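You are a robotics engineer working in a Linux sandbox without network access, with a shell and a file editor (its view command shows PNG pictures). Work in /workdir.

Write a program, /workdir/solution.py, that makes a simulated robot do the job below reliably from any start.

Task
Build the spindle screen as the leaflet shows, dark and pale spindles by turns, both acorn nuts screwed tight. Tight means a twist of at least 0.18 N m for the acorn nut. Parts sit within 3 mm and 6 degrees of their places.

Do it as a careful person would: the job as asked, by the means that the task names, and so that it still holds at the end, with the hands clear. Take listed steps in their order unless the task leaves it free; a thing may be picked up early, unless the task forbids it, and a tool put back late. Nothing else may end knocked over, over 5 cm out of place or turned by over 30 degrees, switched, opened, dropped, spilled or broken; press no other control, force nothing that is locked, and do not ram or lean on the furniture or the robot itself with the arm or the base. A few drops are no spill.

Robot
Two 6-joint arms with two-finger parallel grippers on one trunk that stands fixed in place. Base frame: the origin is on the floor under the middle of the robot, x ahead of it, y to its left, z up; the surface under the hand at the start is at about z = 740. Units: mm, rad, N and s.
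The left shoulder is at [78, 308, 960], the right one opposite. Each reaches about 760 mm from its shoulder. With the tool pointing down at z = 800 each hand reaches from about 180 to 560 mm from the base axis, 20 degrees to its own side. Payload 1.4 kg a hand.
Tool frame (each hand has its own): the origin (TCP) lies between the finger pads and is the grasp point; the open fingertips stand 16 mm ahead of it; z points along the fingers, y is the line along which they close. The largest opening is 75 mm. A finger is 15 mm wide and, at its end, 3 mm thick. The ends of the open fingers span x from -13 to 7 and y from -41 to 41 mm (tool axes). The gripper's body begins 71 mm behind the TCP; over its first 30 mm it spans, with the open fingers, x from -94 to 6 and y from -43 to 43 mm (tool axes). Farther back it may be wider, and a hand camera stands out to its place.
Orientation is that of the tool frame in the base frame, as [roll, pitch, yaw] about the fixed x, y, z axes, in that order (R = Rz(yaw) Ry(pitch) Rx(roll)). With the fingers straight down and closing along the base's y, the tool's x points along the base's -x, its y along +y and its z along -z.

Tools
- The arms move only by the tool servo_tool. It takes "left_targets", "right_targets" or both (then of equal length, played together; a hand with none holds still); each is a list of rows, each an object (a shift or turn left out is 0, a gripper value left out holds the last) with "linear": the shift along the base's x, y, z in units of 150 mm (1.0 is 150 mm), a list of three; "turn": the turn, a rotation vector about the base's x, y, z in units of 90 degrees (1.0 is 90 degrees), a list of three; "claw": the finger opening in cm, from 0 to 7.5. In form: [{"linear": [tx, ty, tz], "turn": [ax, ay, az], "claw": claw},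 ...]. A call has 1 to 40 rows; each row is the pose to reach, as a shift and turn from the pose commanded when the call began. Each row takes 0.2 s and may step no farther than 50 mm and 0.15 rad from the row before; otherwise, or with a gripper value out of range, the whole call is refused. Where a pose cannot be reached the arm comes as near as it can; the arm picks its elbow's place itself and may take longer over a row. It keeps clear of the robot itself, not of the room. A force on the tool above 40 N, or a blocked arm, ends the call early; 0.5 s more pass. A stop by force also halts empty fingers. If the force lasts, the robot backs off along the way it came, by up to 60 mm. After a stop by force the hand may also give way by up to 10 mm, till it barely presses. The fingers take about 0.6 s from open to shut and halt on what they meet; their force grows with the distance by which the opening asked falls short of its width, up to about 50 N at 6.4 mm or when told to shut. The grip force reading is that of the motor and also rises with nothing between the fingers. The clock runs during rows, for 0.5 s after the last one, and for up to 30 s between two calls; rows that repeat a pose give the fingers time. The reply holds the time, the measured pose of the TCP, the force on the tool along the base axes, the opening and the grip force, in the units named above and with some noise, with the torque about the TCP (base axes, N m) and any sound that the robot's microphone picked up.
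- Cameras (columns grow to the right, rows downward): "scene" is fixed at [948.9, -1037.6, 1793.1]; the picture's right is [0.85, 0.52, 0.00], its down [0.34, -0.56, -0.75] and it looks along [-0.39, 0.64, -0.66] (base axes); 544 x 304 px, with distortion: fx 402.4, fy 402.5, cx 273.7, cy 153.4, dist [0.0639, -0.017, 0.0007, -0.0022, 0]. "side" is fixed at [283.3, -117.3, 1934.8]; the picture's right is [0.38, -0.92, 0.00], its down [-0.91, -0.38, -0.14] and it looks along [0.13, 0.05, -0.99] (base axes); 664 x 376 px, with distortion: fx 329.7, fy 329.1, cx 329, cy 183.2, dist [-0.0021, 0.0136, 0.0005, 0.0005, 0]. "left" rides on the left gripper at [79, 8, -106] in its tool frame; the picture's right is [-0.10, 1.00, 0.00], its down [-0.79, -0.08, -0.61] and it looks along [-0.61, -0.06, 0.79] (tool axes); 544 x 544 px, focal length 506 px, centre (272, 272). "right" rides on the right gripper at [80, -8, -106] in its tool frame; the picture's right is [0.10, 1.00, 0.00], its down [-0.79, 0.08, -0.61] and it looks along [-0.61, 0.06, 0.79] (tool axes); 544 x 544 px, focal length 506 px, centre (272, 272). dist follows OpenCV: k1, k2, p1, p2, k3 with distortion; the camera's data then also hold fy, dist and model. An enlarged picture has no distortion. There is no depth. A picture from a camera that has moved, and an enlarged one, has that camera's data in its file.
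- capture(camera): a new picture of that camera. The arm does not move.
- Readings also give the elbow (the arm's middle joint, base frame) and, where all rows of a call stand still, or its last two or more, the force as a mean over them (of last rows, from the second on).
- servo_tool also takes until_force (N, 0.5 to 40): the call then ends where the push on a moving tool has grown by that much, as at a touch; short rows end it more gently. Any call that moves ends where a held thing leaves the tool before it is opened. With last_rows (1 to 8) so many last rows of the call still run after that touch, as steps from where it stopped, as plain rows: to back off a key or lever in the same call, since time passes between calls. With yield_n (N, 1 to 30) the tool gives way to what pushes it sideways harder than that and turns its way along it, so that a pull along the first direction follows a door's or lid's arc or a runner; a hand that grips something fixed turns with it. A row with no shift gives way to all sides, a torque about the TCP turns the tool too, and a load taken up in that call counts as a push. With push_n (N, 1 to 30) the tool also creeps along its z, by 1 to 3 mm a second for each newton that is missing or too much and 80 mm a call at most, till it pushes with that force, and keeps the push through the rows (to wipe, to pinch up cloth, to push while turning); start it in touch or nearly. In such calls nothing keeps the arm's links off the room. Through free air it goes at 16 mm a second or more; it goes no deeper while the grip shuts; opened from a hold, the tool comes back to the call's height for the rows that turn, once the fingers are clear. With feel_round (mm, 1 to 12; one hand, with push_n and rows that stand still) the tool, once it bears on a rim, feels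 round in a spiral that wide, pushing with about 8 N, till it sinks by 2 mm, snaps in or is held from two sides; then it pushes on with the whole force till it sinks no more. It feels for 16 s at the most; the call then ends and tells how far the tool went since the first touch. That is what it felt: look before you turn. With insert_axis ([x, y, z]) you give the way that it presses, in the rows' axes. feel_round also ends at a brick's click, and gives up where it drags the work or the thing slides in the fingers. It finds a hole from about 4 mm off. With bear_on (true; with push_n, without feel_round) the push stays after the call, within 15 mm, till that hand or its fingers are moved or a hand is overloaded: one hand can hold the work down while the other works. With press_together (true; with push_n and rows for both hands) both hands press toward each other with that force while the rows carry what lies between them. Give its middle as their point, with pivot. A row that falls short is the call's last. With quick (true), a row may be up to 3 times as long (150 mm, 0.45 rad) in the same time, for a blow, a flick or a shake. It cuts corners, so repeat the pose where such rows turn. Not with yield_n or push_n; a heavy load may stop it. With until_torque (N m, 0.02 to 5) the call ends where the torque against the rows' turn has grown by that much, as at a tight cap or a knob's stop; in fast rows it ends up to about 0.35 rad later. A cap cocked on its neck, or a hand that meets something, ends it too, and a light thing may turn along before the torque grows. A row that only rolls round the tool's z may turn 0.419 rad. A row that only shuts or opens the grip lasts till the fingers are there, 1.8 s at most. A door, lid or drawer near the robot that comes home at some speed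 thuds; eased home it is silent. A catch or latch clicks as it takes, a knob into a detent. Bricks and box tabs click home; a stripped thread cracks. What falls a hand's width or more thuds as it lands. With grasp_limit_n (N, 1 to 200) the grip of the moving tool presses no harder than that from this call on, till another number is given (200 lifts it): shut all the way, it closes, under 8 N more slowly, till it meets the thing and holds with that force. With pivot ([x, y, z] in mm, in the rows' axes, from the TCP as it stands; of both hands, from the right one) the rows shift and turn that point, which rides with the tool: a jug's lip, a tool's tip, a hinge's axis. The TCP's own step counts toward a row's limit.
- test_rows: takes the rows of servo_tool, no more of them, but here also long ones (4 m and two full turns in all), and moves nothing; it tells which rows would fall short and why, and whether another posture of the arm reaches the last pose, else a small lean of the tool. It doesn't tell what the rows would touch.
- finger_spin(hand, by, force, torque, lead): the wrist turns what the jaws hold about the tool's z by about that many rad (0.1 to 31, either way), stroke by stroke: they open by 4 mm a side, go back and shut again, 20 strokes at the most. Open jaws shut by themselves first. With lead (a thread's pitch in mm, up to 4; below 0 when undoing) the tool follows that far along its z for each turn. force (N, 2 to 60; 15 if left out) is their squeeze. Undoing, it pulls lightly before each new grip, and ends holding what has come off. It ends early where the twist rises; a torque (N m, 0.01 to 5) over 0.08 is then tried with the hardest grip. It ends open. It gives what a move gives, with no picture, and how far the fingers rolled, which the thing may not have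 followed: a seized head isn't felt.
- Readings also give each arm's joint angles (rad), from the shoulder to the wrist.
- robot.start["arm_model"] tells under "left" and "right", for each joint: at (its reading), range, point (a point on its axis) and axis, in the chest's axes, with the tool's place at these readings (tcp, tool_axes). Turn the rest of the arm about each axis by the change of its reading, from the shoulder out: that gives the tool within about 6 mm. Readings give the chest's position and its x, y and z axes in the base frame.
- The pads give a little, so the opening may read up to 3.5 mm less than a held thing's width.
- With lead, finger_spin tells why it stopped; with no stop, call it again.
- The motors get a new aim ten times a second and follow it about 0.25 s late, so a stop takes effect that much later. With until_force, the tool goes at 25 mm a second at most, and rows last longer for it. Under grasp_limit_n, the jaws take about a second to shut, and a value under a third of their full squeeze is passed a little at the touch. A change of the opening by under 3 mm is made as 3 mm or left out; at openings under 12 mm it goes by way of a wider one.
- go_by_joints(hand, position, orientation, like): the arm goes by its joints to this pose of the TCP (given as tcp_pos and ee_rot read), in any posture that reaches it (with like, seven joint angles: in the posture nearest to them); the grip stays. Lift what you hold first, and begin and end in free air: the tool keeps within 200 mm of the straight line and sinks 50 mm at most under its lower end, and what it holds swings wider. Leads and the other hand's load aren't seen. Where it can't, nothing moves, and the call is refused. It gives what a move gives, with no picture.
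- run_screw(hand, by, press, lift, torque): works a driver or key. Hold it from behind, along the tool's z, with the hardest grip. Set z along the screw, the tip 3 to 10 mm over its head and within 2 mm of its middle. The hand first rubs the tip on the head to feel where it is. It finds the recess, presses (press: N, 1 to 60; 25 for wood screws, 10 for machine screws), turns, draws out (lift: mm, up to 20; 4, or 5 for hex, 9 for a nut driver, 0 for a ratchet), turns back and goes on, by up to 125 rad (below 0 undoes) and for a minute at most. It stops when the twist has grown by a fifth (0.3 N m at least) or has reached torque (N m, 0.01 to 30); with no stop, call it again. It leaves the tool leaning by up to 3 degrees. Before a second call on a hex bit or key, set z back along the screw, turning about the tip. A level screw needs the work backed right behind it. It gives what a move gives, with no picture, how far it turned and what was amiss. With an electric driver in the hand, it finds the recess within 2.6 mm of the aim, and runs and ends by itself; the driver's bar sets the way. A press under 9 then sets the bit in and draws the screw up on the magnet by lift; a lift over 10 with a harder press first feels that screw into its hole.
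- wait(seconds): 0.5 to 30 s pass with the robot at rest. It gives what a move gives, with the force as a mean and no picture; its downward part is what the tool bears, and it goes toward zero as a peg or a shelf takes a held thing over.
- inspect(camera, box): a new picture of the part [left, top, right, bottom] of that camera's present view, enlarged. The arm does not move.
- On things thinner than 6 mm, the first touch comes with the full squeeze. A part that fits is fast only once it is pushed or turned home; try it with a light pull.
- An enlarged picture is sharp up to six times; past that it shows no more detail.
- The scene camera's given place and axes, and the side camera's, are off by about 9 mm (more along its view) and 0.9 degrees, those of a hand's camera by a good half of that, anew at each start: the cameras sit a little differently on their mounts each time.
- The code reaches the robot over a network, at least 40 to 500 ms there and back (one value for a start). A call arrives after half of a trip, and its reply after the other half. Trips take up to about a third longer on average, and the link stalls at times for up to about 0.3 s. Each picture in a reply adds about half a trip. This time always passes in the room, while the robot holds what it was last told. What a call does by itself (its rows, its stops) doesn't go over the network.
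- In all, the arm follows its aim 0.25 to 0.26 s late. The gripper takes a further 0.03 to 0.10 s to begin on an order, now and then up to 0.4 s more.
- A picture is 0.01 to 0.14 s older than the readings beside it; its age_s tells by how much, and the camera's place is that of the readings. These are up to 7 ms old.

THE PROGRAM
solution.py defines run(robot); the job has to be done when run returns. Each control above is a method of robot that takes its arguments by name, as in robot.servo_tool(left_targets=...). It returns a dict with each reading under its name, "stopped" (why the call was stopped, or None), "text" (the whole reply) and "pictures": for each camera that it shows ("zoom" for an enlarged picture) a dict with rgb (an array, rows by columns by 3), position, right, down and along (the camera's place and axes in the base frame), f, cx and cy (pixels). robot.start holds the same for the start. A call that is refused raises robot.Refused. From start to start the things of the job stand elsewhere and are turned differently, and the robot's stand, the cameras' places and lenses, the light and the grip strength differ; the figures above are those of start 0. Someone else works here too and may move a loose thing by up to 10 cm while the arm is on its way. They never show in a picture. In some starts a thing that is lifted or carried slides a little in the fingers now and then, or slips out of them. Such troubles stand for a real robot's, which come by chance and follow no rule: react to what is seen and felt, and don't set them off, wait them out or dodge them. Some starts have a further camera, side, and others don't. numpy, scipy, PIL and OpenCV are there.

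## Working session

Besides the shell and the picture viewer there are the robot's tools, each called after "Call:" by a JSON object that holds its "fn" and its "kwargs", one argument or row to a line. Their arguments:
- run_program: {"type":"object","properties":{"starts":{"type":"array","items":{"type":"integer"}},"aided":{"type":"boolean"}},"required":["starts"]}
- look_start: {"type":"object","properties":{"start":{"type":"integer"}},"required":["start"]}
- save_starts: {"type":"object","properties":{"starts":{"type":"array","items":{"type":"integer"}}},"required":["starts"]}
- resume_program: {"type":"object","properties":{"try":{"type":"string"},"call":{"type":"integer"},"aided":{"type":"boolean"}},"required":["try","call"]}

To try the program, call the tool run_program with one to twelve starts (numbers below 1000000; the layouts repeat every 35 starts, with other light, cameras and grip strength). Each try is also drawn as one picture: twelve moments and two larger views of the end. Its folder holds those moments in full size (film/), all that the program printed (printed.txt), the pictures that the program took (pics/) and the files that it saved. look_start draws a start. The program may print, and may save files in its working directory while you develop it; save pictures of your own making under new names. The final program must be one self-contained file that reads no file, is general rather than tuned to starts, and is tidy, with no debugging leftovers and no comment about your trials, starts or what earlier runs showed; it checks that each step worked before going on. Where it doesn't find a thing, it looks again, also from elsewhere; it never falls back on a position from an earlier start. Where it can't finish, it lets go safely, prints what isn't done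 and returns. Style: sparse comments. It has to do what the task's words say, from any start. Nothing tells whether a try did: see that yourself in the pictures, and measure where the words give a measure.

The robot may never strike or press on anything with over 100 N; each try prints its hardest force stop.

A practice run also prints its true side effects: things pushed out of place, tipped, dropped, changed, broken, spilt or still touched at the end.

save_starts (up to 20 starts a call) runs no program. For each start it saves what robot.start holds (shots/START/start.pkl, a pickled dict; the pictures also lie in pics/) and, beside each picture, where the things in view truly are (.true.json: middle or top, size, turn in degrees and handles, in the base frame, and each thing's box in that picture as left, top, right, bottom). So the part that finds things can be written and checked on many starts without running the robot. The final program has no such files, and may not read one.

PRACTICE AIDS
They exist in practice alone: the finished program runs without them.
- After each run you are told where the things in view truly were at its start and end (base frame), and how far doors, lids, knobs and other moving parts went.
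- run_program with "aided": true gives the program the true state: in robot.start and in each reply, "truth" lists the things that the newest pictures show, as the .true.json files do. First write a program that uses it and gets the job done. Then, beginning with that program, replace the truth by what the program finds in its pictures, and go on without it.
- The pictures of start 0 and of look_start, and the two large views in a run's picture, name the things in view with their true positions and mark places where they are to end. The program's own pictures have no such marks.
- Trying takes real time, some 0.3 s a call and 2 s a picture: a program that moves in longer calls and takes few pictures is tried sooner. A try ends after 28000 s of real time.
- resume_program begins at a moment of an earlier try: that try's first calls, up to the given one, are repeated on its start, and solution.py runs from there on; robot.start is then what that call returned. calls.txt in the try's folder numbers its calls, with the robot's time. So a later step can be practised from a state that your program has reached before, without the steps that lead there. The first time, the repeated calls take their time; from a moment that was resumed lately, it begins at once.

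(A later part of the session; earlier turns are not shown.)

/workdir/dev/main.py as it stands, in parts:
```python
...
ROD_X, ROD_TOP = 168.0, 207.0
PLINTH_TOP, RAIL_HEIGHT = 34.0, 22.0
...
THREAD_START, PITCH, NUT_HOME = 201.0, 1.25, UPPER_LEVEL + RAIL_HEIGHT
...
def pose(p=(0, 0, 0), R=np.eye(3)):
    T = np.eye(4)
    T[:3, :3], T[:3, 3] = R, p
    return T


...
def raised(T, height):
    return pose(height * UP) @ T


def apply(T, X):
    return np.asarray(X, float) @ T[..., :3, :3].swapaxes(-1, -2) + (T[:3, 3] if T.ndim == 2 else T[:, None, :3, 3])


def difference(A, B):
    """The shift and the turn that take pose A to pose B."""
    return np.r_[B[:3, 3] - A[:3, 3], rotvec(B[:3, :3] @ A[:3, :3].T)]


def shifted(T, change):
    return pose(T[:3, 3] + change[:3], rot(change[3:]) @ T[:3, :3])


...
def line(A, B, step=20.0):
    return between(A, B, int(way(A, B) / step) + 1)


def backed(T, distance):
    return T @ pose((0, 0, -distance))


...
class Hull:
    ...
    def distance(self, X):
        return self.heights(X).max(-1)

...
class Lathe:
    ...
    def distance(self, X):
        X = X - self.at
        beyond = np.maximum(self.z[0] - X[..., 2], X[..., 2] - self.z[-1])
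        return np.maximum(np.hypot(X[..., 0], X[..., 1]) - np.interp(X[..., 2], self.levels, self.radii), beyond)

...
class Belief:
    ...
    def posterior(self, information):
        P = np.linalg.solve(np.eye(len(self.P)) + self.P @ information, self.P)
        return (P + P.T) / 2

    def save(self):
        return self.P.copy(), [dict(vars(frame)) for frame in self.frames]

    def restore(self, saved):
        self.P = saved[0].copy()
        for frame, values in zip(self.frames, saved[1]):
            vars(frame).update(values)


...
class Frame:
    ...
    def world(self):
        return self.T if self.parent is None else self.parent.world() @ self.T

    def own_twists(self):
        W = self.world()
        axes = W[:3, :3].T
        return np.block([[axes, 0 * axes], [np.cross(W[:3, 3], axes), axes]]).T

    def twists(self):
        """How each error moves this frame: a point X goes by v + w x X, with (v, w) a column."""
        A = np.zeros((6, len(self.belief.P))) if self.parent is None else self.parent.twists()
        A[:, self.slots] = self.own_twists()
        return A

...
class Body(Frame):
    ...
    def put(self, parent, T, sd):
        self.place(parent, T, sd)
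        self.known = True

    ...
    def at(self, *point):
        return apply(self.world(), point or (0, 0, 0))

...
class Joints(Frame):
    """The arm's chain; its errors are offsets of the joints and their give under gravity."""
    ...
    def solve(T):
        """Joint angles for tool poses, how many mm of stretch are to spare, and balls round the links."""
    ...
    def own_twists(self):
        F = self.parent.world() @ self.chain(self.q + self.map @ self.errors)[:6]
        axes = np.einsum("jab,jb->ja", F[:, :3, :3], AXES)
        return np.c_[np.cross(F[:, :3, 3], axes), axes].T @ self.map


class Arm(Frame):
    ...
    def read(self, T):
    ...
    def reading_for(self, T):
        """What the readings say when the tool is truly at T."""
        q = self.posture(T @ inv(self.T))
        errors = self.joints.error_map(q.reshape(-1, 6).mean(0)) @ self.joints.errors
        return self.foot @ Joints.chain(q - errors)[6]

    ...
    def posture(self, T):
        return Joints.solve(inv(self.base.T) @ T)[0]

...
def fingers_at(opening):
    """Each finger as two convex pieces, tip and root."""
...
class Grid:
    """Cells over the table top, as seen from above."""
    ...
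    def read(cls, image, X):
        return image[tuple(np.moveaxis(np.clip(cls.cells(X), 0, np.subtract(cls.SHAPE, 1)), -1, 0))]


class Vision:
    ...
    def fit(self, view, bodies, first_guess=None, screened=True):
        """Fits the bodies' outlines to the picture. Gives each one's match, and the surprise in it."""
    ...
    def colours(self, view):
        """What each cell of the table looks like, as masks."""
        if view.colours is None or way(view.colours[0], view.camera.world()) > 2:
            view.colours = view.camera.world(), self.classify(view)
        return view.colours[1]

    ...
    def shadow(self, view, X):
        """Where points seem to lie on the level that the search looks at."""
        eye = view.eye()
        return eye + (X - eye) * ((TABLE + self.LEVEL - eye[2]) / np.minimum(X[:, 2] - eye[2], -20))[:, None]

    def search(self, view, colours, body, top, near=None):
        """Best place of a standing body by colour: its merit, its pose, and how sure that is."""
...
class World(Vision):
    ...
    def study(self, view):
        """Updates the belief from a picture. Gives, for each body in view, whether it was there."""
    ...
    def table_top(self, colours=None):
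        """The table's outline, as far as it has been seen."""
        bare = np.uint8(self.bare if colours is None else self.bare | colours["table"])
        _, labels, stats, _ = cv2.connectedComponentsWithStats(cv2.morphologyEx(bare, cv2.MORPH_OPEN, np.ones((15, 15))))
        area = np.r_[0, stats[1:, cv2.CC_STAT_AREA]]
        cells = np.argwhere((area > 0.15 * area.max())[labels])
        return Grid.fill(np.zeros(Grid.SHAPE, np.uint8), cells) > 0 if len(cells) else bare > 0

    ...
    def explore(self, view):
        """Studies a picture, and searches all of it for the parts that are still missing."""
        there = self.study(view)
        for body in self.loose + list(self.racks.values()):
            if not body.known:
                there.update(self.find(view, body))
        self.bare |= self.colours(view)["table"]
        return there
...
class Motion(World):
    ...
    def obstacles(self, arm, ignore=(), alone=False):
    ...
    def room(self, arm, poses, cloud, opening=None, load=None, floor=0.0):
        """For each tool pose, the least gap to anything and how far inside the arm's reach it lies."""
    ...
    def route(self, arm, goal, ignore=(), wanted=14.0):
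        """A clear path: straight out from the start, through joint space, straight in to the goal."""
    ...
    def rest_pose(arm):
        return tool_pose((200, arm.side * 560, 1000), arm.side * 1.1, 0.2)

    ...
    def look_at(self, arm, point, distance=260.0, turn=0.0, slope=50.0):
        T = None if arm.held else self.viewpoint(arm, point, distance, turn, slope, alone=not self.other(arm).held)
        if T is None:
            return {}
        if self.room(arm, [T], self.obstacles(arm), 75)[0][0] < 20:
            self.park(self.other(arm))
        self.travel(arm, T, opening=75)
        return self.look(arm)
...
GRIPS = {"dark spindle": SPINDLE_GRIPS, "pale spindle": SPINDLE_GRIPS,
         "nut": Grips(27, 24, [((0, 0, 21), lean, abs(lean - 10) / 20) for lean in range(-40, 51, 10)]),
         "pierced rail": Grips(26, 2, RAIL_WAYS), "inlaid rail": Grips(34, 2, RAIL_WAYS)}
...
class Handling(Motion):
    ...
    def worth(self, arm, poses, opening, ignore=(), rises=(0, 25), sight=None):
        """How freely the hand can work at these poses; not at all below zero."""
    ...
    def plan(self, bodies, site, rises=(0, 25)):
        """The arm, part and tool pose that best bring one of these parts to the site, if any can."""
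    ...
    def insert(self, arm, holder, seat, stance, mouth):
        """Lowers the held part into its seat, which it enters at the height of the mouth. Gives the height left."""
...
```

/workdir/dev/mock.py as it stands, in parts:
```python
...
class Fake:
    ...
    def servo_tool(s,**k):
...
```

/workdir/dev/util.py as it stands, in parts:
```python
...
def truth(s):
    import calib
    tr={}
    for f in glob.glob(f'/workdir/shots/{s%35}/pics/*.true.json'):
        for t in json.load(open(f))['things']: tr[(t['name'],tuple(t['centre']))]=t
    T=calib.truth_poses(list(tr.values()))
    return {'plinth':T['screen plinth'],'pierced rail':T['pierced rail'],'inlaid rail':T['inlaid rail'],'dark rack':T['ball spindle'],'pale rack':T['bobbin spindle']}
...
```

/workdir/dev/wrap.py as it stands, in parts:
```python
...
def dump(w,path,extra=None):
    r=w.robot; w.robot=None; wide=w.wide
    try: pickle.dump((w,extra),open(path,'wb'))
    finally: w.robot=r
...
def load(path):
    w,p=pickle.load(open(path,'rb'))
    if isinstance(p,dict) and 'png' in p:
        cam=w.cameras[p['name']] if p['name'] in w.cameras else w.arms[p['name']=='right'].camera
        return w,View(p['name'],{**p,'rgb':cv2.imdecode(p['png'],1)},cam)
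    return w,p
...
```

```bash
cd /workdir; awk '/===== 19/,0' runs/023_start1091/log.txt | cut -c1-250 | head -20; cat > /tmp/a.py <<'E'
import sys; sys.path.insert(0,'/workdir/dev')
from wrap import *
w,n=pickle.load(open('/workdir/runs/023_start1091/ck_19.pkl','rb'))
for a in w.arms:
    T=a.world(); print(a.name,T[:3,3].round(),np.degrees(a.posture(T)).round(),w.room(a,[T],w.obstacles(a)),w.room(a,[T],w.obstacles(a,alone=True)),a.opening)
print([ (n.at().round(),n.parent) for n in w.nuts], w.plinth.at())
for a in w.arms:
    for wanted in (14,5):
        p=w.route(a,w.rest_pose(a),wanted=wanted); print(a.name,wanted,p and len(p))
E
python /tmp/a.py
```

```text
[683 1314s] ===== 19 the second nut
[683 1314s] plan nut 7.22 ('left', [-0.48, -0.13, -0.87, -0.0, 0.0, 21.0])
[685 1322s] TROUBLE Trouble('no clear way for the left arm') 
[685 1322s] plan nut 5.01 ('left', [-0.48, -0.13, -0.87, -0.0, 0.0, 21.0])
[685 1322s] TROUBLE Trouble('no clear way for the left arm') 
[685 1322s] plan nut 3.58 ('left', [-0.48, -0.13, -0.87, -0.0, 0.0, 21.0])
[685 1322s] TROUBLE Trouble('no clear way for the left arm') 
[685 1322s] plan nut 3.91 ('left', [-0.48, -0.13, -0.87, -0.0, 0.0, 21.0])
[685 1322s] TROUBLE Trouble('no clear way for the left arm') 
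[685 1322s] plan nut 4.51 ('left', [-0.48, -0.13, -0.87, -0.0, 0.0, 21.0])
[685 1322s] TROUBLE Trouble('no clear way for the left arm') 
[685 1322s] plan nut 5.40 ('left', [-0.48, -0.13, -0.87, -0.0, 0.0, 21.0])
[685 1322s] TROUBLE Trouble('no clear way for the left arm') 
[685 1322s] plan nut 5.52 ('left', [-0.48, -0.13, -0.87, -0.0, 0.0, 21.0])
[685 1322s] TROUBLE Trouble('no clear way for the left arm') 
[685 1322s] GAVE UP the second nut no clear way for the left arm
[685 1322s] END real 2599s cpu 137s
left [ 201.  559. 1005.] [63.  3. 95. 71. -1. -0.] (array([25.]), array([75.9])) (array([25.]), array([75.9])) 74.9
right [ 353. -194.  974.] [ 11. -13. 125.  33. -19. -23.] (array([25.]), array([176.49])) (array([25.]), array([176.49])) 75.0
[(array([ 192., -163.,  740.]), None), (array([ 400., -159.,  935.]), <main.Body object at 0x7f743386a3c0>)] [416.84   8.13 740.04]
left 14 2
left 5 2
right 14 23
right 5 23
```

View /workdir/runs/023_start1091/film.png

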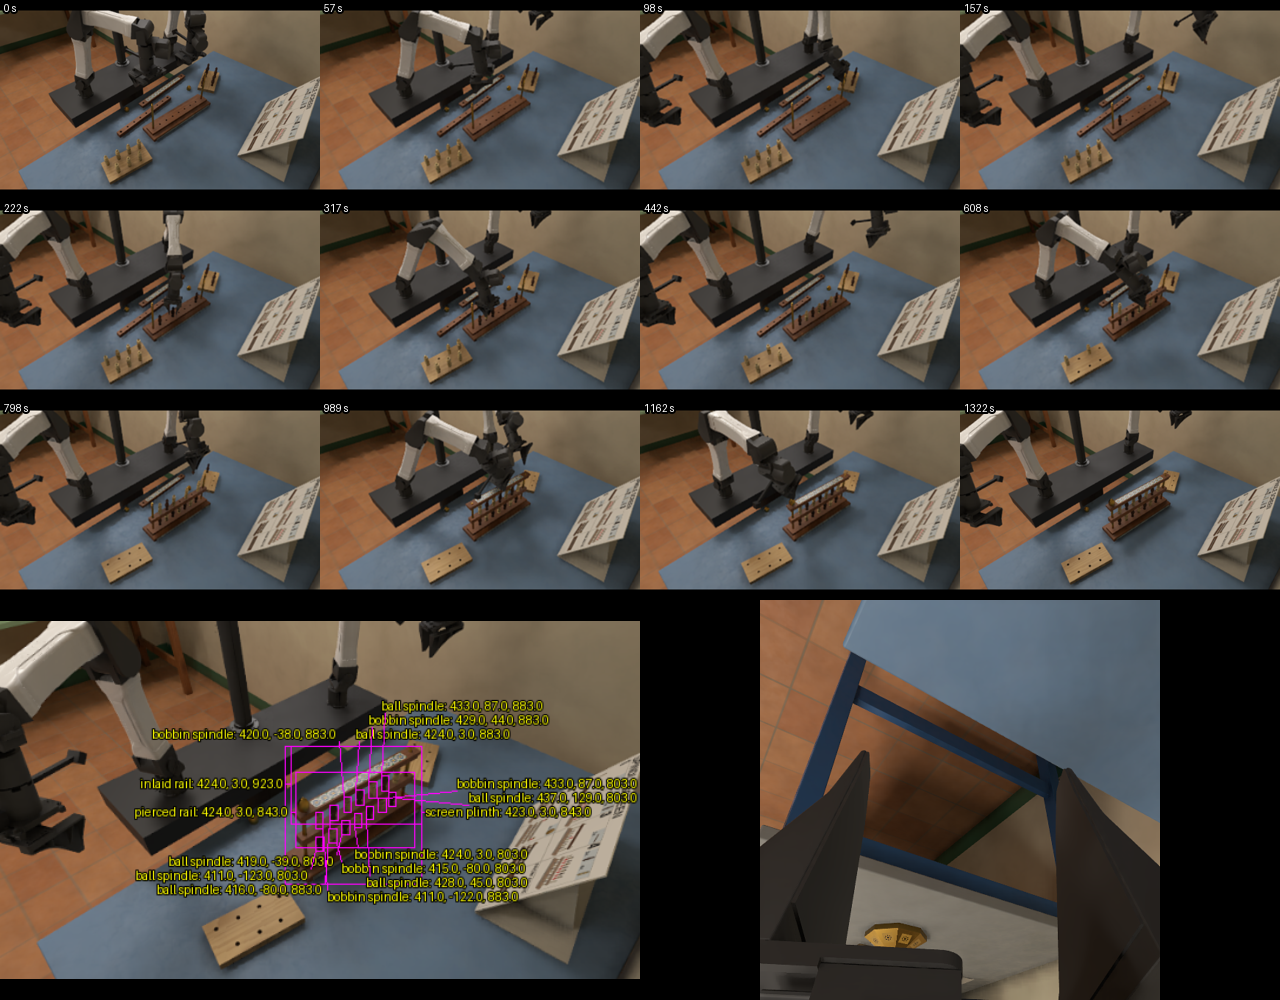

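```bash
cd /workdir; cat > /tmp/a.py <<'E'
import sys; sys.path.insert(0,'/workdir/dev')
from wrap import *
w,n=pickle.load(open('/workdir/runs/023_start1091/ck_19.pkl','rb'))
R=w.arms[1]; R.read(R.reading_for(w.rest_pose(R)))
nut=w.nuts[0]; site=w.plinth.world()@pose((ROD_X,0,THREAD_START))
w.failures=0
arm,b,st=w.plan([nut],site)
print(arm.name,st[:3,3].round(),st[:3,0].round(2),st[:3,2].round(2),np.degrees(arm.posture(st)).round())
door=w.door(arm,st,[nut],43)
print(difference(st,door).round(2))
cl=w.obstacles(arm)
for T in (st,door): print(w.room(arm,[T],cl),w.room(arm,[T],cl,43),w.room(arm,[T],w.obstacles(arm,alone=True),43))
arm.opening=43; arm.fingers=fingers_at(43)
T=door
for way_ in [raised(T, 25), backed(T, 45), raised(T, 60), backed(raised(T, 25), 70), raised(T, 110), backed(T, 130)]:
    print([x.round() for x in w.room(arm,line(T,way_,12),cl)])
grips=GRIPS['nut']
for arm in w.arms:
    there = w.worth(arm, site @ grips.poses, grips.opening, [nut], (0,25)).max(1)
    here = w.worth(arm, nut.world()@grips.poses, grips.opening, [nut], sight=nut.at(0,0,15))
    print(arm.name,there.round(1),here.max(1).round(1))
E
python /tmp/a.py
```

```text
[0 0s] plan nut 7.22 ('left', [-0.48, -0.13, -0.87, -0.0, 0.0, 21.0])
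left [ 192. -163.  761.] [-0.84 -0.22  0.5 ] [-0.48 -0.13 -0.87] [-62.  70.  57.  62.  30. -75.]
[ 0.  0. 25.  0.  0.  0.]
(array([4.49]), array([31.55])) (array([4.49]), array([31.55])) (array([4.49]), array([31.55]))
(array([1.13]), array([30.95])) (array([5.4]), array([30.95])) (array([5.4]), array([30.95]))
[array([ 1., -1., -2.]), array([30., 30., 29.])]
[array([  5.,  -5., -14., -20.]), array([29., 26., 23., 20.])]
[array([ 2., -2., -2., -2., -1., -1.]), array([30., 30., 29., 27., 26., 24.])]
[array([  4.,  -3., -10., -14., -13., -10., -14., -13.]), array([29., 27., 24., 21., 18., 15., 11.,  8.])]
[array([ 2., -2., -2., -2., -1., -1., -1.,  4., 11., 20.]), array([30., 29., 28., 27., 25., 23., 21., 19., 16., 13.])]
[array([  4.,  -6., -15., -21., -20., -20., -26., -25., -20., -11.,  -7.]), array([ 28.,  26.,  23.,  19.,  16.,  12.,   8.,   4.,  -2., -30., -35.])]
left [ 9.   9.   9.1  9.1  9.  10.  10.  10.  10.  10. ] [-1.6  7.6  0.3  0.4 -0.1 -0.3 -0.5 -0.7 -0.3 -0.7]
right [ -7.   -7.1 -14.6 -19.9 -26.9 -35.6 -31.2 -17.5  -3.3  10. ] [ 7.7  8.8  0.5  0.5 -0.  -1.5 -0.2 -0.7 -0.  -0.3]
```

```bash
cd /workdir; sed -n '/\[78[0-9] /,/\[80[0-9] /p' runs/023_start1089/log.txt | cut -c1-150 | head -20; cat > /tmp/a.py <<'E'
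import sys; sys.path.insert(0,'/workdir/dev')
from wrap import *
class Stop(Exception): pass
def spy(w):
    def send(commands,claw=None,**o):
        for arm,poses in commands.items():
            print(arm.name,len(poses))
            for k,T in enumerate(poses):
                q,sp,balls=Joints.solve(inv(arm.foot)@T); B=apply(arm.foot,balls[:,:3])
                print(k+1,T[:3,3].round(),np.degrees(q).round(),'cam',apply(T,arm.mount[:3,3]).round(),'wrist',B[-2].round(),'motor',B[-1].round(),'elb',B[4].round())
            if arm.name=='right' and len(poses)>3: raise Stop
            arm.command=poses[-1]; arm.read(shifted(poses[-1],-arm.lag))
        return True
    w.send=send
w,v=load('/workdir/runs/023_start1089/ov/182.pkl'); w.study(v); spy(w)
arm=w.arms[1]
try: w.look_at(arm,w.plinth.at(0,0,130),330,-12*w.failures,22)
except Stop: pass
E
python /tmp/a.py
```

```text
[780 1609s] settled 1.09 [0.8 0.6 0.3] [-0.2  0.3  0.3]
[781 1611s] opening 25.40 [ 0.3 -0.3 -0.1]
[782 1611s]   pic 147 left study 0.4s jump 0.1 0.0 n 1 bad []
[785 1616s] lifted [ 0.5 -0.1 23.5] [ 0.2 -0.3 -0.2] [ 0.6 -0.2 -2.9] 25.40
[788 1628s]   pic 148 left study 0.7s jump 0.9 0.3 n 5 bad []
[791 1639s]   pic 149 right study 0.9s jump 0.5 0.1 n 11 bad ['pale spindle']
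[793 1649s] !! servo_tool None ["right hand out of reach, approached as far as the arm can: row 12 (row 12: the arm would meet the robot's body; short
[794 1652s] TROUBLE Trouble('the right arm was stopped on its way') 
[799 1672s]   pic 150 left study 0.5s jump 0.5 0.2 n 4 bad []
[803 1687s]   pic 151 right study 0.2s jump 0.4 0.1 n 5 bad []
right 55
1 [ 207. -555.  999.] [-59.   4.  95.  70.   2.   4.] cam [ 157. -469. 1089.] wrist [ 208. -551. 1244.] motor [ 247. -616. 1183.] elb [  81. -335. 1223.]
2 [ 222. -547. 1000.] [-56.   5.  94.  70.   3.   5.] cam [ 170. -462. 1089.] wrist [ 223. -543. 1244.] motor [ 265. -605. 1183.] elb [  83. -334. 1223.]
3 [ 236. -539. 1000.] [-53.   5.  94.  70.   4.   7.] cam [ 182. -455. 1089.] wrist [ 238. -533. 1245.] motor [ 284. -593. 1184.] elb [  85. -333. 1223.]
4 [ 249. -529. 1001.] [-49.   5.  94.  70.   4.   8.] cam [ 194. -446. 1089.] wrist [ 252. -522. 1245.] motor [ 301. -579. 1185.] elb [  88. -332. 1223.]
5 [ 263. -519. 1002.] [-46.   5.  94.  70.   5.  10.] cam [ 205. -437. 1090.] wrist [ 265. -511. 1246.] motor [ 318. -565. 1185.] elb [  90. -331. 1223.]
6 [ 275. -508. 1002.] [-42.   5.  93.  70.   6.  12.] cam [ 215. -427. 1090.] wrist [ 278. -499. 1246.] motor [ 334. -549. 1186.] elb [  92. -329. 1223.]
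7 [ 287. -496. 1003.] [-39.   5.  93.  71.   7.  13.] cam [ 225. -416. 1090.] wrist [ 290. -486. 1247.] motor [ 348. -533. 1186.] elb [  95. -328. 1223.]
8 [ 299. -483. 1003.] [-35.   5.  93.  71.   8.  15.] cam [ 234. -405. 1090.] wrist [ 301. -472. 1247.] motor [ 362. -515. 1187.] elb [  97. -326. 1223.]
9 [ 310. -470. 1004.] [-32.   6.  92.  71.   8.  16.] cam [ 243. -393. 1090.] wrist [ 311. -457. 1248.] motor [ 375. -497. 1187.] elb [  99. -324. 1223.]
10 [ 320. -456. 1004.] [-29.   6.  92.  71.   9.  18.] cam [ 251. -380. 1090.] wrist [ 321. -442. 1248.] motor [ 387. -478. 1188.] elb [ 101. -322. 1223.]
11 [ 329. -442. 1005.] [-25.   6.  92.  71.  10.  20.] cam [ 258. -367. 1089.] wrist [ 330. -427. 1249.] motor [ 398. -458. 1189.] elb [ 102. -320. 1223.]
12 [ 338. -427. 1006.] [-22.   6.  92.  71.  11.  21.] cam [ 264. -353. 1089.] wrist [ 337. -410. 1250.] motor [ 407. -438. 1189.] elb [ 104. -318. 1223.]
13 [ 346. -412. 1006.] [-18.   6.  91.  71.  12.  23.] cam [ 270. -339. 1089.] wrist [ 344. -394. 1250.] motor [ 416. -417. 1190.] elb [ 106. -315. 1222.]
14 [ 353. -396. 1007.] [-15.   6.  91.  71.  12.  25.] cam [ 274. -325. 1088.] wrist [ 350. -376. 1251.] motor [ 423. -396. 1190.] elb [ 107. -313. 1222.]
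15 [ 359. -379. 1008.] [-11.   6.  91.  71.  13.  26.] cam [ 278. -310. 1088.] wrist [ 354. -359. 1251.] motor [ 428. -374. 1191.] elb [ 109. -310. 1222.]
16 [ 365. -362. 1008.] [-8.  7. 91. 71. 14. 28.] cam [ 281. -295. 1087.] wrist [ 358. -341. 1252.] motor [ 433. -351. 1191.] elb [ 110. -307. 1222.]
17 [ 369. -345. 1009.] [-4.  7. 90. 72. 15. 29.] cam [ 283. -280. 1087.] wrist [ 361. -323. 1252.] motor [ 436. -329. 1192.] elb [ 111. -304. 1222.]
18 [ 373. -328. 1009.] [-1.  7. 90. 72. 16. 31.] cam [ 284. -264. 1086.] wrist [ 362. -305. 1253.] motor [ 438. -306. 1192.] elb [ 112. -301. 1222.]
19 [ 375. -310. 1010.] [ 3.  7. 90. 72. 16. 33.] cam [ 284. -249. 1086.] wrist [ 362. -287. 1253.] motor [ 438. -283. 1193.] elb [ 112. -298. 1222.]
20 [ 377. -292. 1011.] [ 6.  7. 89. 72. 17. 34.] cam [ 283. -233. 1085.] wrist [ 362. -268. 1253.] motor [ 437. -260. 1193.] elb [ 113. -295. 1222.]
21 [ 377. -274. 1011.] [10.  7. 89. 72. 18. 36.] cam [ 281. -218. 1084.] wrist [ 360. -250. 1254.] motor [ 434. -237. 1194.] elb [ 113. -291. 1222.]
22 [ 377. -256. 1012.] [13.  8. 89. 72. 19. 38.] cam [ 278. -202. 1084.] wrist [ 357. -232. 1254.] motor [ 431. -215. 1194.] elb [ 113. -288. 1222.]
23 [ 376. -238. 1013.] [16.  8. 88. 72. 20. 39.] cam [ 274. -187. 1083.] wrist [ 353. -213. 1255.] motor [ 426. -192. 1195.] elb [ 113. -284. 1222.]
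24 [ 373. -220. 1014.] [20.  8. 88. 72. 21. 41.] cam [ 270. -171. 1082.] wrist [ 348. -196. 1255.] motor [ 419. -170. 1195.] elb [ 113. -281. 1221.]
25 [ 370. -202. 1014.] [23.  8. 88. 72. 21. 43.] cam [ 264. -156. 1081.] wrist [ 342. -178. 1256.] motor [ 411. -148. 1196.] elb [ 113. -277. 1221.]
26 [ 366. -184. 1015.] [27.  8. 87. 73. 22. 44.] cam [ 257. -141. 1080.] wrist [ 335. -161. 1256.] motor [ 402. -126. 1196.] elb [ 112. -274. 1221.]
27 [ 360. -166. 1016.] [30.  8. 87. 73. 23. 46.] cam [ 250. -127. 1079.] wrist [ 326. -144. 1257.] motor [ 392. -106. 1197.] elb [ 111. -270. 1221.]
28 [ 354. -148. 1017.] [34.  9. 87. 73. 24. 48.] cam [ 241. -113. 1079.] wrist [ 317. -127. 1257.] motor [ 380.  -85. 1197.] elb [ 110. -267. 1221.]
29 [ 346. -131. 1018.] [37.  9. 86. 73. 25. 49.] cam [ 232.  -99. 1078.] wrist [ 307. -112. 1258.] motor [ 367.  -66. 1198.] elb [ 108. -263. 1221.]
30 [ 338. -114. 1018.] [41.  9. 86. 73. 26. 51.] cam [ 222.  -86. 1077.] wrist [ 296.  -96. 1258.] motor [ 353.  -47. 1198.] elb [ 107. -260. 1221.]
31 [ 329.  -97. 1019.] [44.  9. 86. 73. 26. 53.] cam [ 210.  -73. 1076.] wrist [ 283.  -82. 1258.] motor [ 337.  -29. 1198.] elb [ 105. -256. 1220.]
32 [ 319.  -81. 1020.] [48. 10. 85. 73. 27. 54.] cam [ 199.  -61. 1075.] wrist [ 270.  -68. 1259.] motor [ 321.  -12. 1199.] elb [ 103. -253. 1220.]
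33 [ 307.  -66. 1021.] [51. 10. 85. 74. 28. 56.] cam [ 186.  -49. 1074.] wrist [ 256.  -55. 1259.] motor [ 304.    4. 1199.] elb [ 101. -249. 1220.]
34 [ 295.  -50. 1022.] [55. 10. 85. 74. 29. 58.] cam [ 172.  -39. 1073.] wrist [ 242.  -43. 1260.] motor [ 285.   19. 1199.] elb [  98. -246. 1220.]
35 [ 282.  -36. 1023.] [58. 10. 84. 74. 30. 59.] cam [ 158.  -29. 1072.] wrist [ 226.  -31. 1260.] motor [ 266.   33. 1200.] elb [  95. -243. 1220.]
36 [ 268.  -22. 1024.] [62. 11. 84. 74. 31. 61.] cam [ 144.  -19. 1071.] wrist [ 210.  -21. 1260.] motor [ 246.   46. 1200.] elb [  92. -240. 1220.]
37 [ 254.   -9. 1025.] [65. 11. 84. 74. 32. 63.] cam [ 128.  -11. 1071.] wrist [ 193.  -11. 1261.] motor [ 225.   57. 1200.] elb [  89. -237. 1219.]
38 [ 238.    3. 1026.] [69. 11. 83. 74. 32. 64.] cam [ 112.   -3. 1070.] wrist [ 176.   -2. 1261.] motor [ 203.   68. 1201.] elb [  86. -234. 1219.]
39 [ 222.   15. 1027.] [72. 11. 83. 75. 33. 66.] cam [  96.    4. 1069.] wrist [ 158.    5. 1261.] motor [ 181.   77. 1201.] elb [  82. -232. 1219.]
40 [ 205.   25. 1029.] [76. 12. 82. 75. 34. 68.] cam [  78.   10. 1068.] wrist [ 140.   12. 1262.] motor [ 158.   84. 1201.] elb [  78. -229. 1219.]
41 [ 187.   35. 1030.] [79. 12. 82. 75. 35. 69.] cam [  61.   15. 1068.] wrist [ 121.   17. 1262.] motor [ 135.   91. 1202.] elb [  74. -227. 1218.]
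42 [ 169.   44. 1031.] [83. 12. 81. 75. 36. 71.] cam [  43.   18. 1067.] wrist [ 102.   21. 1263.] motor [ 111.   96. 1202.] elb [  70. -225. 1218.]
43 [ 150.   52. 1032.] [86. 12. 81. 75. 37. 73.] cam [  25.   21. 1066.] wrist [  82.   24. 1263.] motor [  87.   99. 1202.] elb [  65. -223. 1218.]
44 [ 131.   58. 1034.] [90. 13. 81. 76. 38. 74.] cam [   6.   23. 1066.] wrist [  63.   26. 1263.] motor [  63.  101. 1202.] elb [  61. -222. 1217.]
45 [ 111.   64. 1035.] [93. 13. 80. 76. 39. 76.] cam [ -13.   24. 1065.] wrist [  43.   27. 1264.] motor [  39.  102. 1203.] elb [  56. -221. 1217.]
46 [ 111.   64. 1035.] [93. 13. 80. 76. 39. 76.] cam [ -13.   24. 1065.] wrist [  43.   27. 1264.] motor [  39.  102. 1203.] elb [  56. -221. 1217.]
47 [ 116.   66. 1025.] [92. 13. 83. 73. 38. 75.] cam [  -7.   26. 1055.] wrist [  48.   28. 1253.] motor [  45.  103. 1194.] elb [  57. -222. 1217.]
48 [ 122.   68. 1015.] [91. 13. 85. 70. 38. 74.] cam [  -2.   28. 1045.] wrist [  53.   29. 1243.] motor [  51.  105. 1184.] elb [  58. -222. 1218.]
49 [ 127.   69. 1005.] [90. 13. 88. 67. 38. 73.] cam [   3.   29. 1036.] wrist [  58.   29. 1233.] motor [  57.  106. 1175.] elb [  60. -222. 1218.]
50 [132.  71. 996.] [90. 13. 90. 64. 38. 72.] cam [   9.   31. 1026.] wrist [  63.   30. 1223.] motor [  64.  108. 1166.] elb [  61. -222. 1218.]
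51 [138.  73. 986.] [89. 13. 92. 61. 38. 70.] cam [  14.   33. 1016.] wrist [  68.   31. 1213.] motor [  70.  109. 1157.] elb [  62. -221. 1217.]
52 [143.  74. 976.] [88. 13. 94. 58. 37. 69.] cam [  19.   34. 1006.] wrist [  73.   32. 1203.] motor [  76.  111. 1148.] elb [  63. -220. 1217.]
53 [148.  76. 966.] [87. 14. 95. 55. 37. 68.] cam [ 25.  36. 996.] wrist [  78.   33. 1193.] motor [  82.  112. 1139.] elb [  64. -218. 1217.]
54 [154.  78. 956.] [86. 14. 97. 52. 37. 67.] cam [ 30.  38. 986.] wrist [  83.   34. 1183.] motor [  88.  114. 1129.] elb [  66. -216. 1216.]
55 [154.  78. 956.] [86. 14. 97. 52. 37. 67.] cam [ 30.  38. 986.] wrist [  83.   34. 1183.] motor [  88.  114. 1129.] elb [  66. -216. 1216.]
```

```bash
cd /workdir; ls -t dev/*.py | head -30; ls /tmp/*.py | head -40; cat dev/util.py | head -50
```

```text
dev/main.py
dev/mock.py
dev/full.py
dev/wrap.py
dev/stats.py
dev/ov.py
dev/util.py
dev/show.py
dev/calib2.py
dev/geo.py
dev/calib.py
dev/basic.py
dev/kin.py
/tmp/a.py
/tmp/b.py
/tmp/col.py
/tmp/d1.py
/tmp/d2.py
/tmp/d3.py
/tmp/d4.py
/tmp/d5.py
/tmp/e1.py
/tmp/e2.py
/tmp/f1.py
/tmp/p1.py
/tmp/p2.py
/tmp/p3.py
/tmp/t1.py
/tmp/t10.py
/tmp/t11.py
/tmp/t2.py
/tmp/t3.py
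/tmp/t4.py
/tmp/t5.py
/tmp/t6.py
/tmp/t7.py
/tmp/t8.py
/tmp/t9.py
/tmp/tab.py
import os; os.environ['OMP_NUM_THREADS']='1'; os.environ['OPENBLAS_NUM_THREADS']='1'
import sys,pickle,json,glob,time; sys.path.insert(0,'/workdir/dev')
import main as M; from main import *
from show import sheet,lab,plot
cv2.setNumThreads(1)
np.set_printoptions(precision=2,suppress=True,linewidth=170)
def truth(s):
    import calib
    tr={}
    for f in glob.glob(f'/workdir/shots/{s%35}/pics/*.true.json'):
        for t in json.load(open(f))['things']: tr[(t['name'],tuple(t['centre']))]=t
    T=calib.truth_poses(list(tr.values()))
    return {'plinth':T['screen plinth'],'pierced rail':T['pierced rail'],'inlaid rail':T['inlaid rail'],'dark rack':T['ball spindle'],'pale rack':T['bobbin spindle']}
def undist(p):
    if 'dist' not in p: return p
    K=np.array([[p['f'],0,p['cx']-.5],[0,p['fy'],p['cy']-.5],[0,0,1]]); K2=K.copy(); K2[1,1]=p['f']
    return {**p,'rgb':cv2.undistort(p['rgb'],K,np.array(p['dist']),None,K2)}
def overlay(w,view,there=None,z=1,text='',bodies=None,screened=True):
    im=cv2.resize((255*(view.rgb/255.)**0.75).astype(np.uint8),None,fx=z,fy=z,interpolation=cv2.INTER_CUBIC)
    for b,(X,n) in w.outlines(view,bodies or w.bodies,screened).items():
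        col=(0,255,0) if there is None or there.get(b) else (255,0,255)
        for p in view.project(apply(b.world(),X))[0]: cv2.circle(im,(int((p[0]*z-.5)*16),int((p[1]*z-.5)*16)),10,col,-1,cv2.LINE_AA,4)
    cv2.putText(im,str(text),(4,16),0,0.55,(255,255,0),1,cv2.LINE_AA); return im
def classes(c):
    im=np.zeros(Grid.SHAPE+(3,),np.uint8)
    for k,col in(('table',(40,60,160)),('red',(220,40,40)),('yellow',(230,220,40)),('bright',(255,255,255))): im[c[k]]=col
    return np.ascontiguousarray(im[::-1,::-1])
```

```bash
cd /workdir; cat > dev/findstat.py <<'E'
"""how true and false finds of rails and nuts score"""
import sys; sys.path.insert(0,'/workdir/dev')
from wrap import *
import re,copy
def wood(w,view,colours,T):
    X=apply(T,[(x,y,RAIL_HEIGHT) for x in range(-135,136,5) for y in(-6,0,6)])
    S=w.shadow(view,X); seen=Grid.read(sum(colours.values())>0,S)
    return Grid.read(colours['red'],S)[seen].mean() if seen.any() else np.nan,seen.mean()
out=[]
for run in sys.argv[2:]:
    log=open(run+'/log.txt').read(); part=log.split('===== 1 ')[0]
    pics=[int(x) for x in re.findall(r'pic (\d+) ',part)]
    try: ref,_=pickle.load(open(run+'/ck_01.pkl','rb'))
    except Exception: ref=None
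    s=int(run.split('start')[1]); TP=truth(s)
    for n in pics[:34]:
        w,view=load(run+'/ov/%03d.pkl'%n)
        w.explore(view)
        if not w.plinth.known: continue
        G=w.plinth.at()-TP['plinth'][:3,3]; G[2]=0
        for b in (w.pierced,w.inlaid):
            if b.known and norm(b.at()-G-TP[b.name][:3,3])>25: b.known=False
        saved=w.belief.save()
        for body,hide in ((w.pierced,[]),(w.inlaid,[]),(w.pierced,[w.inlaid]),(w.inlaid,[w.pierced])):
            w.belief.restore(saved)
            if hide and not hide[0].known: continue
            for b in hide+[body]: b.known=False
            col=w.colours(view); top=w.table_top(col)
            merit,T,sd=w.search(view,col,body,top)
            if merit<0.35 or sd[0]>15: continue
            body.put(None,T,w.STANDING)
            B=np.linalg.solve(body.own_twists(),body.twists()-view.camera.twists())[[0,1,5]]
            match=w.fit(view,[body],w.belief.posterior(B.T/sd**2@B))[0].get(body,(0,0))
            d={k:norm(body.at()-G-TP[k][:3,3]) for k in('pierced rail','inlaid rail')}; k=min(d,key=d.get)
            inside=Grid.read(Grid.distance(~top)-Grid.distance(top),body.at())
            row=(s,n,view.name,body.name,bool(hide),k if d[k]<20 else 'none',round(d[k]),round(float(merit),2),round(float(match[0]),2),match[1],*np.round(wood(w,view,w.colours(view),body.world()),2).tolist(),round(float(inside)),body.at()[:2].round().tolist())
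            out.append(row); print(row,flush=True)
pickle.dump(out,open(sys.argv[1],'wb'))
E
(python dev/findstat.py /tmp/fs1.pkl runs/022_* > /tmp/fs1.txt 2>&1 &) ; (python dev/findstat.py /tmp/fs2.pkl runs/023_* > /tmp/fs2.txt 2>&1 &); sleep 45; cat /tmp/fs1.txt /tmp/fs2.txt | head -30
cat > solution.py <<'E'
import sys; sys.path.insert(0,'/workdir/dev')
from wrap import *
def run(robot):
    def tell(tag):
        r=robot.inspect(camera='scene',box=[150,60,400,220])
        cv2.imwrite('z_%s.png'%tag,r['pictures']['zoom']['rgb'][...,::-1])
        print(tag,r['time'],[(t['name'][:7],np.round(t.get('centre',t.get('middle')),1).tolist()) for t in r['truth'] if t.get('centre',t.get('middle'))[1]>100 and t.get('centre',t.get('middle'))[0]<400])
        r=robot.capture(camera='right'); cv2.imwrite('r_%s.png'%tag,r['pictures']['right']['rgb'][...,::-1])
    tell('0')
    for k in range(6):
        r=robot.servo_tool(right_targets=[{'linear':[0,0,-1/150]}]*2)
        print(k,r['right_tcp_pos'],r['right_wrist_force'],[l for l in r['text'].split('\n') if 'heard' in l]); tell(str(k+1))
E
```

```text
(1051, 1, 'side', 'pierced rail', False, 'pierced rail', 1, 0.97, 0.98, 122, 1.0, 1.0, 195, [413.0, 59.0])
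(1051, 1, 'side', 'inlaid rail', False, 'inlaid rail', 2, 0.84, 0.59, 122, 0.0, 1.0, 132, [349.0, -25.0])
(1051, 1, 'side', 'pierced rail', True, 'pierced rail', 1, 0.97, 0.98, 122, 1.0, 1.0, 195, [413.0, 59.0])
(1051, 1, 'side', 'inlaid rail', True, 'inlaid rail', 2, 0.84, 0.59, 122, 0.0, 1.0, 132, [349.0, -25.0])
(1051, 2, 'scene', 'pierced rail', False, 'pierced rail', 1, 0.99, 1.0, 122, 1.0, 1.0, 192, [404.0, 66.0])
(1051, 2, 'scene', 'inlaid rail', False, 'inlaid rail', 1, 0.9, 0.94, 127, 0.0, 1.0, 129, [341.0, -18.0])
(1051, 2, 'scene', 'pierced rail', True, 'pierced rail', 1, 0.99, 1.0, 122, 1.0, 1.0, 192, [404.0, 66.0])
(1051, 2, 'scene', 'inlaid rail', True, 'inlaid rail', 1, 0.87, 0.94, 127, 0.0, 1.0, 129, [341.0, -18.0])
(1051, 5, 'left', 'pierced rail', False, 'none', 196, 0.52, 0.21, 207, 1.0, 0.7, -9, [204.0, -153.0])
(1051, 5, 'left', 'pierced rail', True, 'none', 196, 0.52, 0.21, 207, 1.0, 0.7, -9, [204.0, -153.0])
(1051, 7, 'left', 'inlaid rail', False, 'inlaid rail', 2, 0.74, 0.96, 121, 0.0, 0.53, 132, [336.0, -11.0])
(1085, 1, 'side', 'pierced rail', False, 'pierced rail', 3, 0.93, 0.78, 118, 1.0, 1.0, 192, [427.0, -89.0])
(1085, 1, 'side', 'inlaid rail', False, 'inlaid rail', 2, 0.76, 0.49, 119, 0.0, 1.0, 90, [325.0, -96.0])
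(1085, 1, 'side', 'pierced rail', True, 'pierced rail', 3, 0.95, 0.78, 118, 1.0, 1.0, 192, [427.0, -89.0])
(1085, 1, 'side', 'inlaid rail', True, 'inlaid rail', 2, 0.76, 0.49, 119, 0.0, 1.0, 90, [325.0, -96.0])
(1085, 2, 'scene', 'pierced rail', False, 'pierced rail', 2, 0.97, 0.8, 122, 1.0, 1.0, 204, [439.0, -93.0])
(1085, 2, 'scene', 'inlaid rail', False, 'inlaid rail', 2, 0.78, 0.6, 96, 0.0, 1.0, 102, [335.0, -98.0])
(1085, 2, 'scene', 'pierced rail', True, 'pierced rail', 2, 0.92, 0.8, 122, 1.0, 1.0, 204, [439.0, -93.0])
(1085, 2, 'scene', 'inlaid rail', True, 'inlaid rail', 2, 0.75, 0.6, 96, 0.0, 1.0, 102, [335.0, -98.0])
(1085, 4, 'left', 'pierced rail', False, 'pierced rail', 1, 0.86, 0.99, 188, 1.0, 0.55, 210, [443.0, -91.0])
(1085, 4, 'left', 'pierced rail', True, 'pierced rail', 1, 0.86, 0.99, 188, 1.0, 0.55, 210, [443.0, -91.0])
(1085, 4, 'left', 'inlaid rail', True, 'pierced rail', 6, 0.42, 0.37, 124, 1.0, 0.53, 210, [444.0, -84.0])
(1085, 5, 'left', 'pierced rail', False, 'none', 111, 0.69, 0.26, 197, 1.0, 0.7, 3, [240.0, -144.0])
(1085, 5, 'left', 'inlaid rail', False, 'inlaid rail', 1, 0.6, 1.0, 81, 0.0, 0.46, 105, [340.0, -97.0])
(1085, 5, 'left', 'pierced rail', True, 'none', 111, 0.69, 0.26, 197, 1.0, 0.7, 3, [240.0, -144.0])
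(1085, 5, 'left', 'inlaid rail', True, 'inlaid rail', 1, 0.6, 1.0, 81, 0.0, 0.46, 105, [340.0, -97.0])
(1085, 6, 'left', 'pierced rail', False, 'pierced rail', 1, 0.64, 1.0, 163, 1.0, 0.26, 210, [445.0, -91.0])
(1085, 6, 'left', 'pierced rail', True, 'pierced rail', 1, 0.64, 1.0, 163, 1.0, 0.26, 210, [445.0, -91.0])
```

Call:
{"fn": "resume_program", "kwargs": {
  "try": "023_start1089",
  "call": 502,
  "aided": true
}}

```text
start 1089: the program crashed; ended at 1025 s after 1 calls; force stops 0; side effects: sc spindle14 is still touched; picture: runs/024_start1089/film.png
truly, at the start (base frame, mm): screen plinth middle [444.0, 98.0, 843.0], turned -91.0 degrees; bobbin spindle middle [294.0, -179.0, 789.0], turned -64.0 degrees; ball spindle middle [470.0, 443.0, 789.0], turned -85.0 degrees; bobbin spindle middle [315.0, -224.0, 789.0], turned -64.0 degrees; ball spindle middle [465.0, 492.0, 789.0], turned -85.0 degrees; ball spindle middle [474.0, 393.0, 789.0], turned -85.0 degrees; bobbin spindle middle [337.0, -269.0, 789.0], turned -64.0 degrees; ball spindle middle [479.0, 343.0, 789.0], turned -85.0 degrees; bobbin spindle middle [359.0, -314.0, 789.0], turned -64.0 degrees; ball spindle middle [522.0, 472.0, 789.0], turned -85.0 degrees; ball spindle middle [527.0, 423.0, 789.0], turned -85.0 degrees; bobbin spindle middle [376.0, -223.0, 789.0], turned -64.0 degrees; ball spindle middle [531.0, 373.0, 789.0], turned -85.0 degrees; bobbin spindle middle [397.0, -268.0, 789.0], turned -64.0 degrees; pierced rail middle [355.0, 165.0, 751.0], turned -90.0 degrees; inlaid rail middle [294.0, 149.0, 751.0], turned -90.0 degrees
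truly, at the end (base frame, mm): screen plinth middle [338.0, 120.0, 843.0], turned -80.0 degrees; bobbin spindle middle [353.0, 38.0, 803.0], turned -65.0 degrees; ball spindle middle [331.0, 162.0, 803.0], turned -125.0 degrees; bobbin spindle middle [361.0, -4.0, 883.0], turned -50.0 degrees; ball spindle middle [316.0, 245.0, 803.0], turned -143.0 degrees; ball spindle middle [475.0, 393.0, 789.0], turned -85.0 degrees; bobbin spindle middle [346.0, 79.0, 883.0], turned -19.0 degrees; ball spindle middle [360.0, -4.0, 803.0], turned -139.0 degrees; bobbin spindle middle [317.0, 245.0, 883.0], turned -3.0 degrees; ball spindle middle [345.0, 79.0, 803.0], turned -138.0 degrees; ball spindle middle [527.0, 423.0, 789.0], turned -85.0 degrees; bobbin spindle middle [324.0, 204.0, 803.0], turned 11.0 degrees; ball spindle middle [532.0, 373.0, 789.0], turned -85.0 degrees; bobbin spindle middle [331.0, 162.0, 883.0], turned -19.0 degrees; pierced rail middle [339.0, 121.0, 843.0], turned -80.0 degrees; inlaid rail middle [241.0, 81.0, 751.0], turned -78.0 degrees
Traceback (most recent call last):
  File "solution.py", line 9, in run
    tell('0')
    ~~~~^^^^^
  File "solution.py", line 7, in tell
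    print(tag,r['time'],[(t['name'][:7],np.round(t.get('centre',t.get('middle')),1).tolist()) for t in r['truth'] if t.get('centre',t.get('middle'))[1]>100 and t.get('centre',t.get('middle'))[0]<400])
              ~^^^^^^^^
KeyError: 'time'
```

```bash
cd /workdir; sed -i "s/print(tag,r\['time'\],/print(tag,r.get('time'),/; s/for t in r\['truth'\]/for t in r.get('truth',[])/" solution.py; cat solution.py; wc -l /tmp/fs1.txt /tmp/fs2.txt; pgrep -fa findstat; ls runs | tail -3; head -c 700 shots/4/pics/000_scene.true.json
```

```text
import sys; sys.path.insert(0,'/workdir/dev')
from wrap import *
def run(robot):
    def tell(tag):
        r=robot.inspect(camera='scene',box=[150,60,400,220])
        cv2.imwrite('z_%s.png'%tag,r['pictures']['zoom']['rgb'][...,::-1])
        print(tag,r.get('time'),[(t['name'][:7],np.round(t.get('centre',t.get('middle')),1).tolist()) for t in r.get('truth',[]) if t.get('centre',t.get('middle'))[1]>100 and t.get('centre',t.get('middle'))[0]<400])
        r=robot.capture(camera='right'); cv2.imwrite('r_%s.png'%tag,r['pictures']['right']['rgb'][...,::-1])
    tell('0')
    for k in range(6):
        r=robot.servo_tool(right_targets=[{'linear':[0,0,-1/150]}]*2)
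        print(k,r['right_tcp_pos'],r['right_wrist_force'],[l for l in r['text'].split('\n') if 'heard' in l]); tell(str(k+1))
  221 /tmp/fs1.txt
  266 /tmp/fs2.txt
  487 total
023_start1101
023_start1118
024_start1089
{"time_s": 0.0, "things": [{"name": "screen plinth", "centre": [444.0, 98.0, 843.0], "size": [400.0, 100.0, 207.0], "yaw": -91.0, "tilt": 0, "foot_top_z": [740.0, 947.0], "box": [231, 64, 346, 210]}, {"name": "bobbin spindle", "centre": [294.0, -179.0, 789.0], "size": [16.0, 16.0, 78.0], "yaw": -64.0, "tilt": 0, "foot_top_z": [750.0, 828.0], "box": [386, 102, 395, 124]}, {"name": "ball spindle", "centre": [470.0, 443.0, 789.0], "size": [17.0, 17.0, 78.0], "yaw": -85.0, "tilt": 0, "foot_top_z": [750.0, 828.0], "box": [188, 208, 200, 234]}, {"name": "bobbin spindle", "centre": [315.0, -224.0, 789.0], "size": [16.0, 16.0, 78.0], "yaw": -64.0, "tilt": 0, "foot_top_z": [750.0, 828.0], "box": [385
```

```bash
cd /workdir; cat > solution.py <<'E'
import sys; sys.path.insert(0,'/workdir/dev')
from wrap import *
def run(robot):
    def tell(tag):
        r=robot.inspect(camera='scene',box=[200,40,380,200])
        cv2.imwrite('z_%s.png'%tag,r['pictures']['zoom']['rgb'][...,::-1])
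        print(tag,[(t['name'][:7],t['centre'],t['tilt']) for t in r.get('truth',[]) if (t['centre'][1]>230 and t['centre'][0]<400) or 'pier' in t['name']])
        r=robot.capture(camera='right'); cv2.imwrite('r_%s.png'%tag,r['pictures']['right']['rgb'][...,::-1])
    tell('0')
    for k,dz in enumerate((-4,3,-4,-3,7)):
        r=robot.servo_tool(right_targets=[{'linear':[0,0,dz/150]}]*2)
        print(k,r['right_tcp_pos'],r['right_wrist_force'],[l for l in r['text'].split('\n') if 'heard' in l]); tell(str(k+1))
E
```

```text
(no output)
```

Call:
{"fn": "resume_program", "kwargs": {
  "try": "023_start1089",
  "call": 502,
  "aided": true
}}

```text
start 1089: the program ran to its end; ended at 1037 s after 17 calls; force stops 0; side effects: sc spindle14 is still touched; picture: runs/025_start1089/film.png
truly, at the start (base frame, mm): screen plinth middle [444.0, 98.0, 843.0], turned -91.0 degrees; bobbin spindle middle [294.0, -179.0, 789.0], turned -64.0 degrees; ball spindle middle [470.0, 443.0, 789.0], turned -85.0 degrees; bobbin spindle middle [315.0, -224.0, 789.0], turned -64.0 degrees; ball spindle middle [465.0, 492.0, 789.0], turned -85.0 degrees; ball spindle middle [474.0, 393.0, 789.0], turned -85.0 degrees; bobbin spindle middle [337.0, -269.0, 789.0], turned -64.0 degrees; ball spindle middle [479.0, 343.0, 789.0], turned -85.0 degrees; bobbin spindle middle [359.0, -314.0, 789.0], turned -64.0 degrees; ball spindle middle [522.0, 472.0, 789.0], turned -85.0 degrees; ball spindle middle [527.0, 423.0, 789.0], turned -85.0 degrees; bobbin spindle middle [376.0, -223.0, 789.0], turned -64.0 degrees; ball spindle middle [531.0, 373.0, 789.0], turned -85.0 degrees; bobbin spindle middle [397.0, -268.0, 789.0], turned -64.0 degrees; pierced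 rail middle [355.0, 165.0, 751.0], turned -90.0 degrees; inlaid rail middle [294.0, 149.0, 751.0], turned -90.0 degrees
truly, at the end (base frame, mm): screen plinth middle [338.0, 121.0, 843.0], turned -80.0 degrees; bobbin spindle middle [353.0, 38.0, 803.0], turned -66.0 degrees; ball spindle middle [331.0, 162.0, 803.0], turned -125.0 degrees; bobbin spindle middle [361.0, -3.0, 883.0], turned -50.0 degrees; ball spindle middle [316.0, 245.0, 803.0], turned -143.0 degrees; ball spindle middle [475.0, 393.0, 789.0], turned -85.0 degrees; bobbin spindle middle [346.0, 80.0, 883.0], turned -19.0 degrees; ball spindle middle [360.0, -3.0, 803.0], turned -139.0 degrees; bobbin spindle middle [317.0, 246.0, 883.0], turned -2.0 degrees; ball spindle middle [345.0, 80.0, 803.0], turned -139.0 degrees; ball spindle middle [527.0, 423.0, 789.0], turned -85.0 degrees; bobbin spindle middle [324.0, 204.0, 803.0], turned 11.0 degrees; ball spindle middle [532.0, 373.0, 789.0], turned -85.0 degrees; bobbin spindle middle [332.0, 164.0, 883.0], turned -19.0 degrees; pierced rail middle [339.0, 121.0, 843.0], turned -80.0 degrees; inlaid rail middle [241.0, 81.0, 751.0], turned -78.0 degrees
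0 [('ball sp', [316.0, 245.0, 803.0], 0), ('bobbin ', [317.0, 245.0, 883.0], 0), ('pierced', [338.0, 121.0, 843.0], 0)]
0 [332.2, 165.0, 890.7] [-0.2, 0.6, 10.9] []
1 [('ball sp', [316.0, 245.0, 803.0], 0), ('bobbin ', [317.0, 246.0, 883.0], 0), ('pierced', [339.0, 121.0, 843.0], 0)]
1 [332.4, 165.5, 891.3] [-5.1, -8.0, 2.6] []
2 [('ball sp', [316.0, 245.0, 803.0], 0), ('bobbin ', [317.0, 246.0, 883.0], 0), ('pierced', [339.0, 121.0, 843.0], 0)]
2 [332.8, 165.2, 890.6] [0.4, 1.1, 11.5] []
3 [('ball sp', [316.0, 245.0, 803.0], 0), ('bobbin ', [317.0, 246.0, 883.0], 0), ('pierced', [339.0, 121.0, 843.0], 0)]
3 [333.3, 165.6, 889.7] [-0.5, -0.8, 15.5] []
4 [('ball sp', [316.0, 245.0, 803.0], 0), ('bobbin ', [317.0, 246.0, 883.0], 0), ('pierced', [339.0, 121.0, 843.0], 0)]
4 [333.4, 166.1, 890.9] [-3.2, -6.3, 2.6] []
5 [('ball sp', [316.0, 245.0, 803.0], 0), ('bobbin ', [317.0, 246.0, 883.0], 0), ('pierced', [339.0, 121.0, 843.0], 0)]
```

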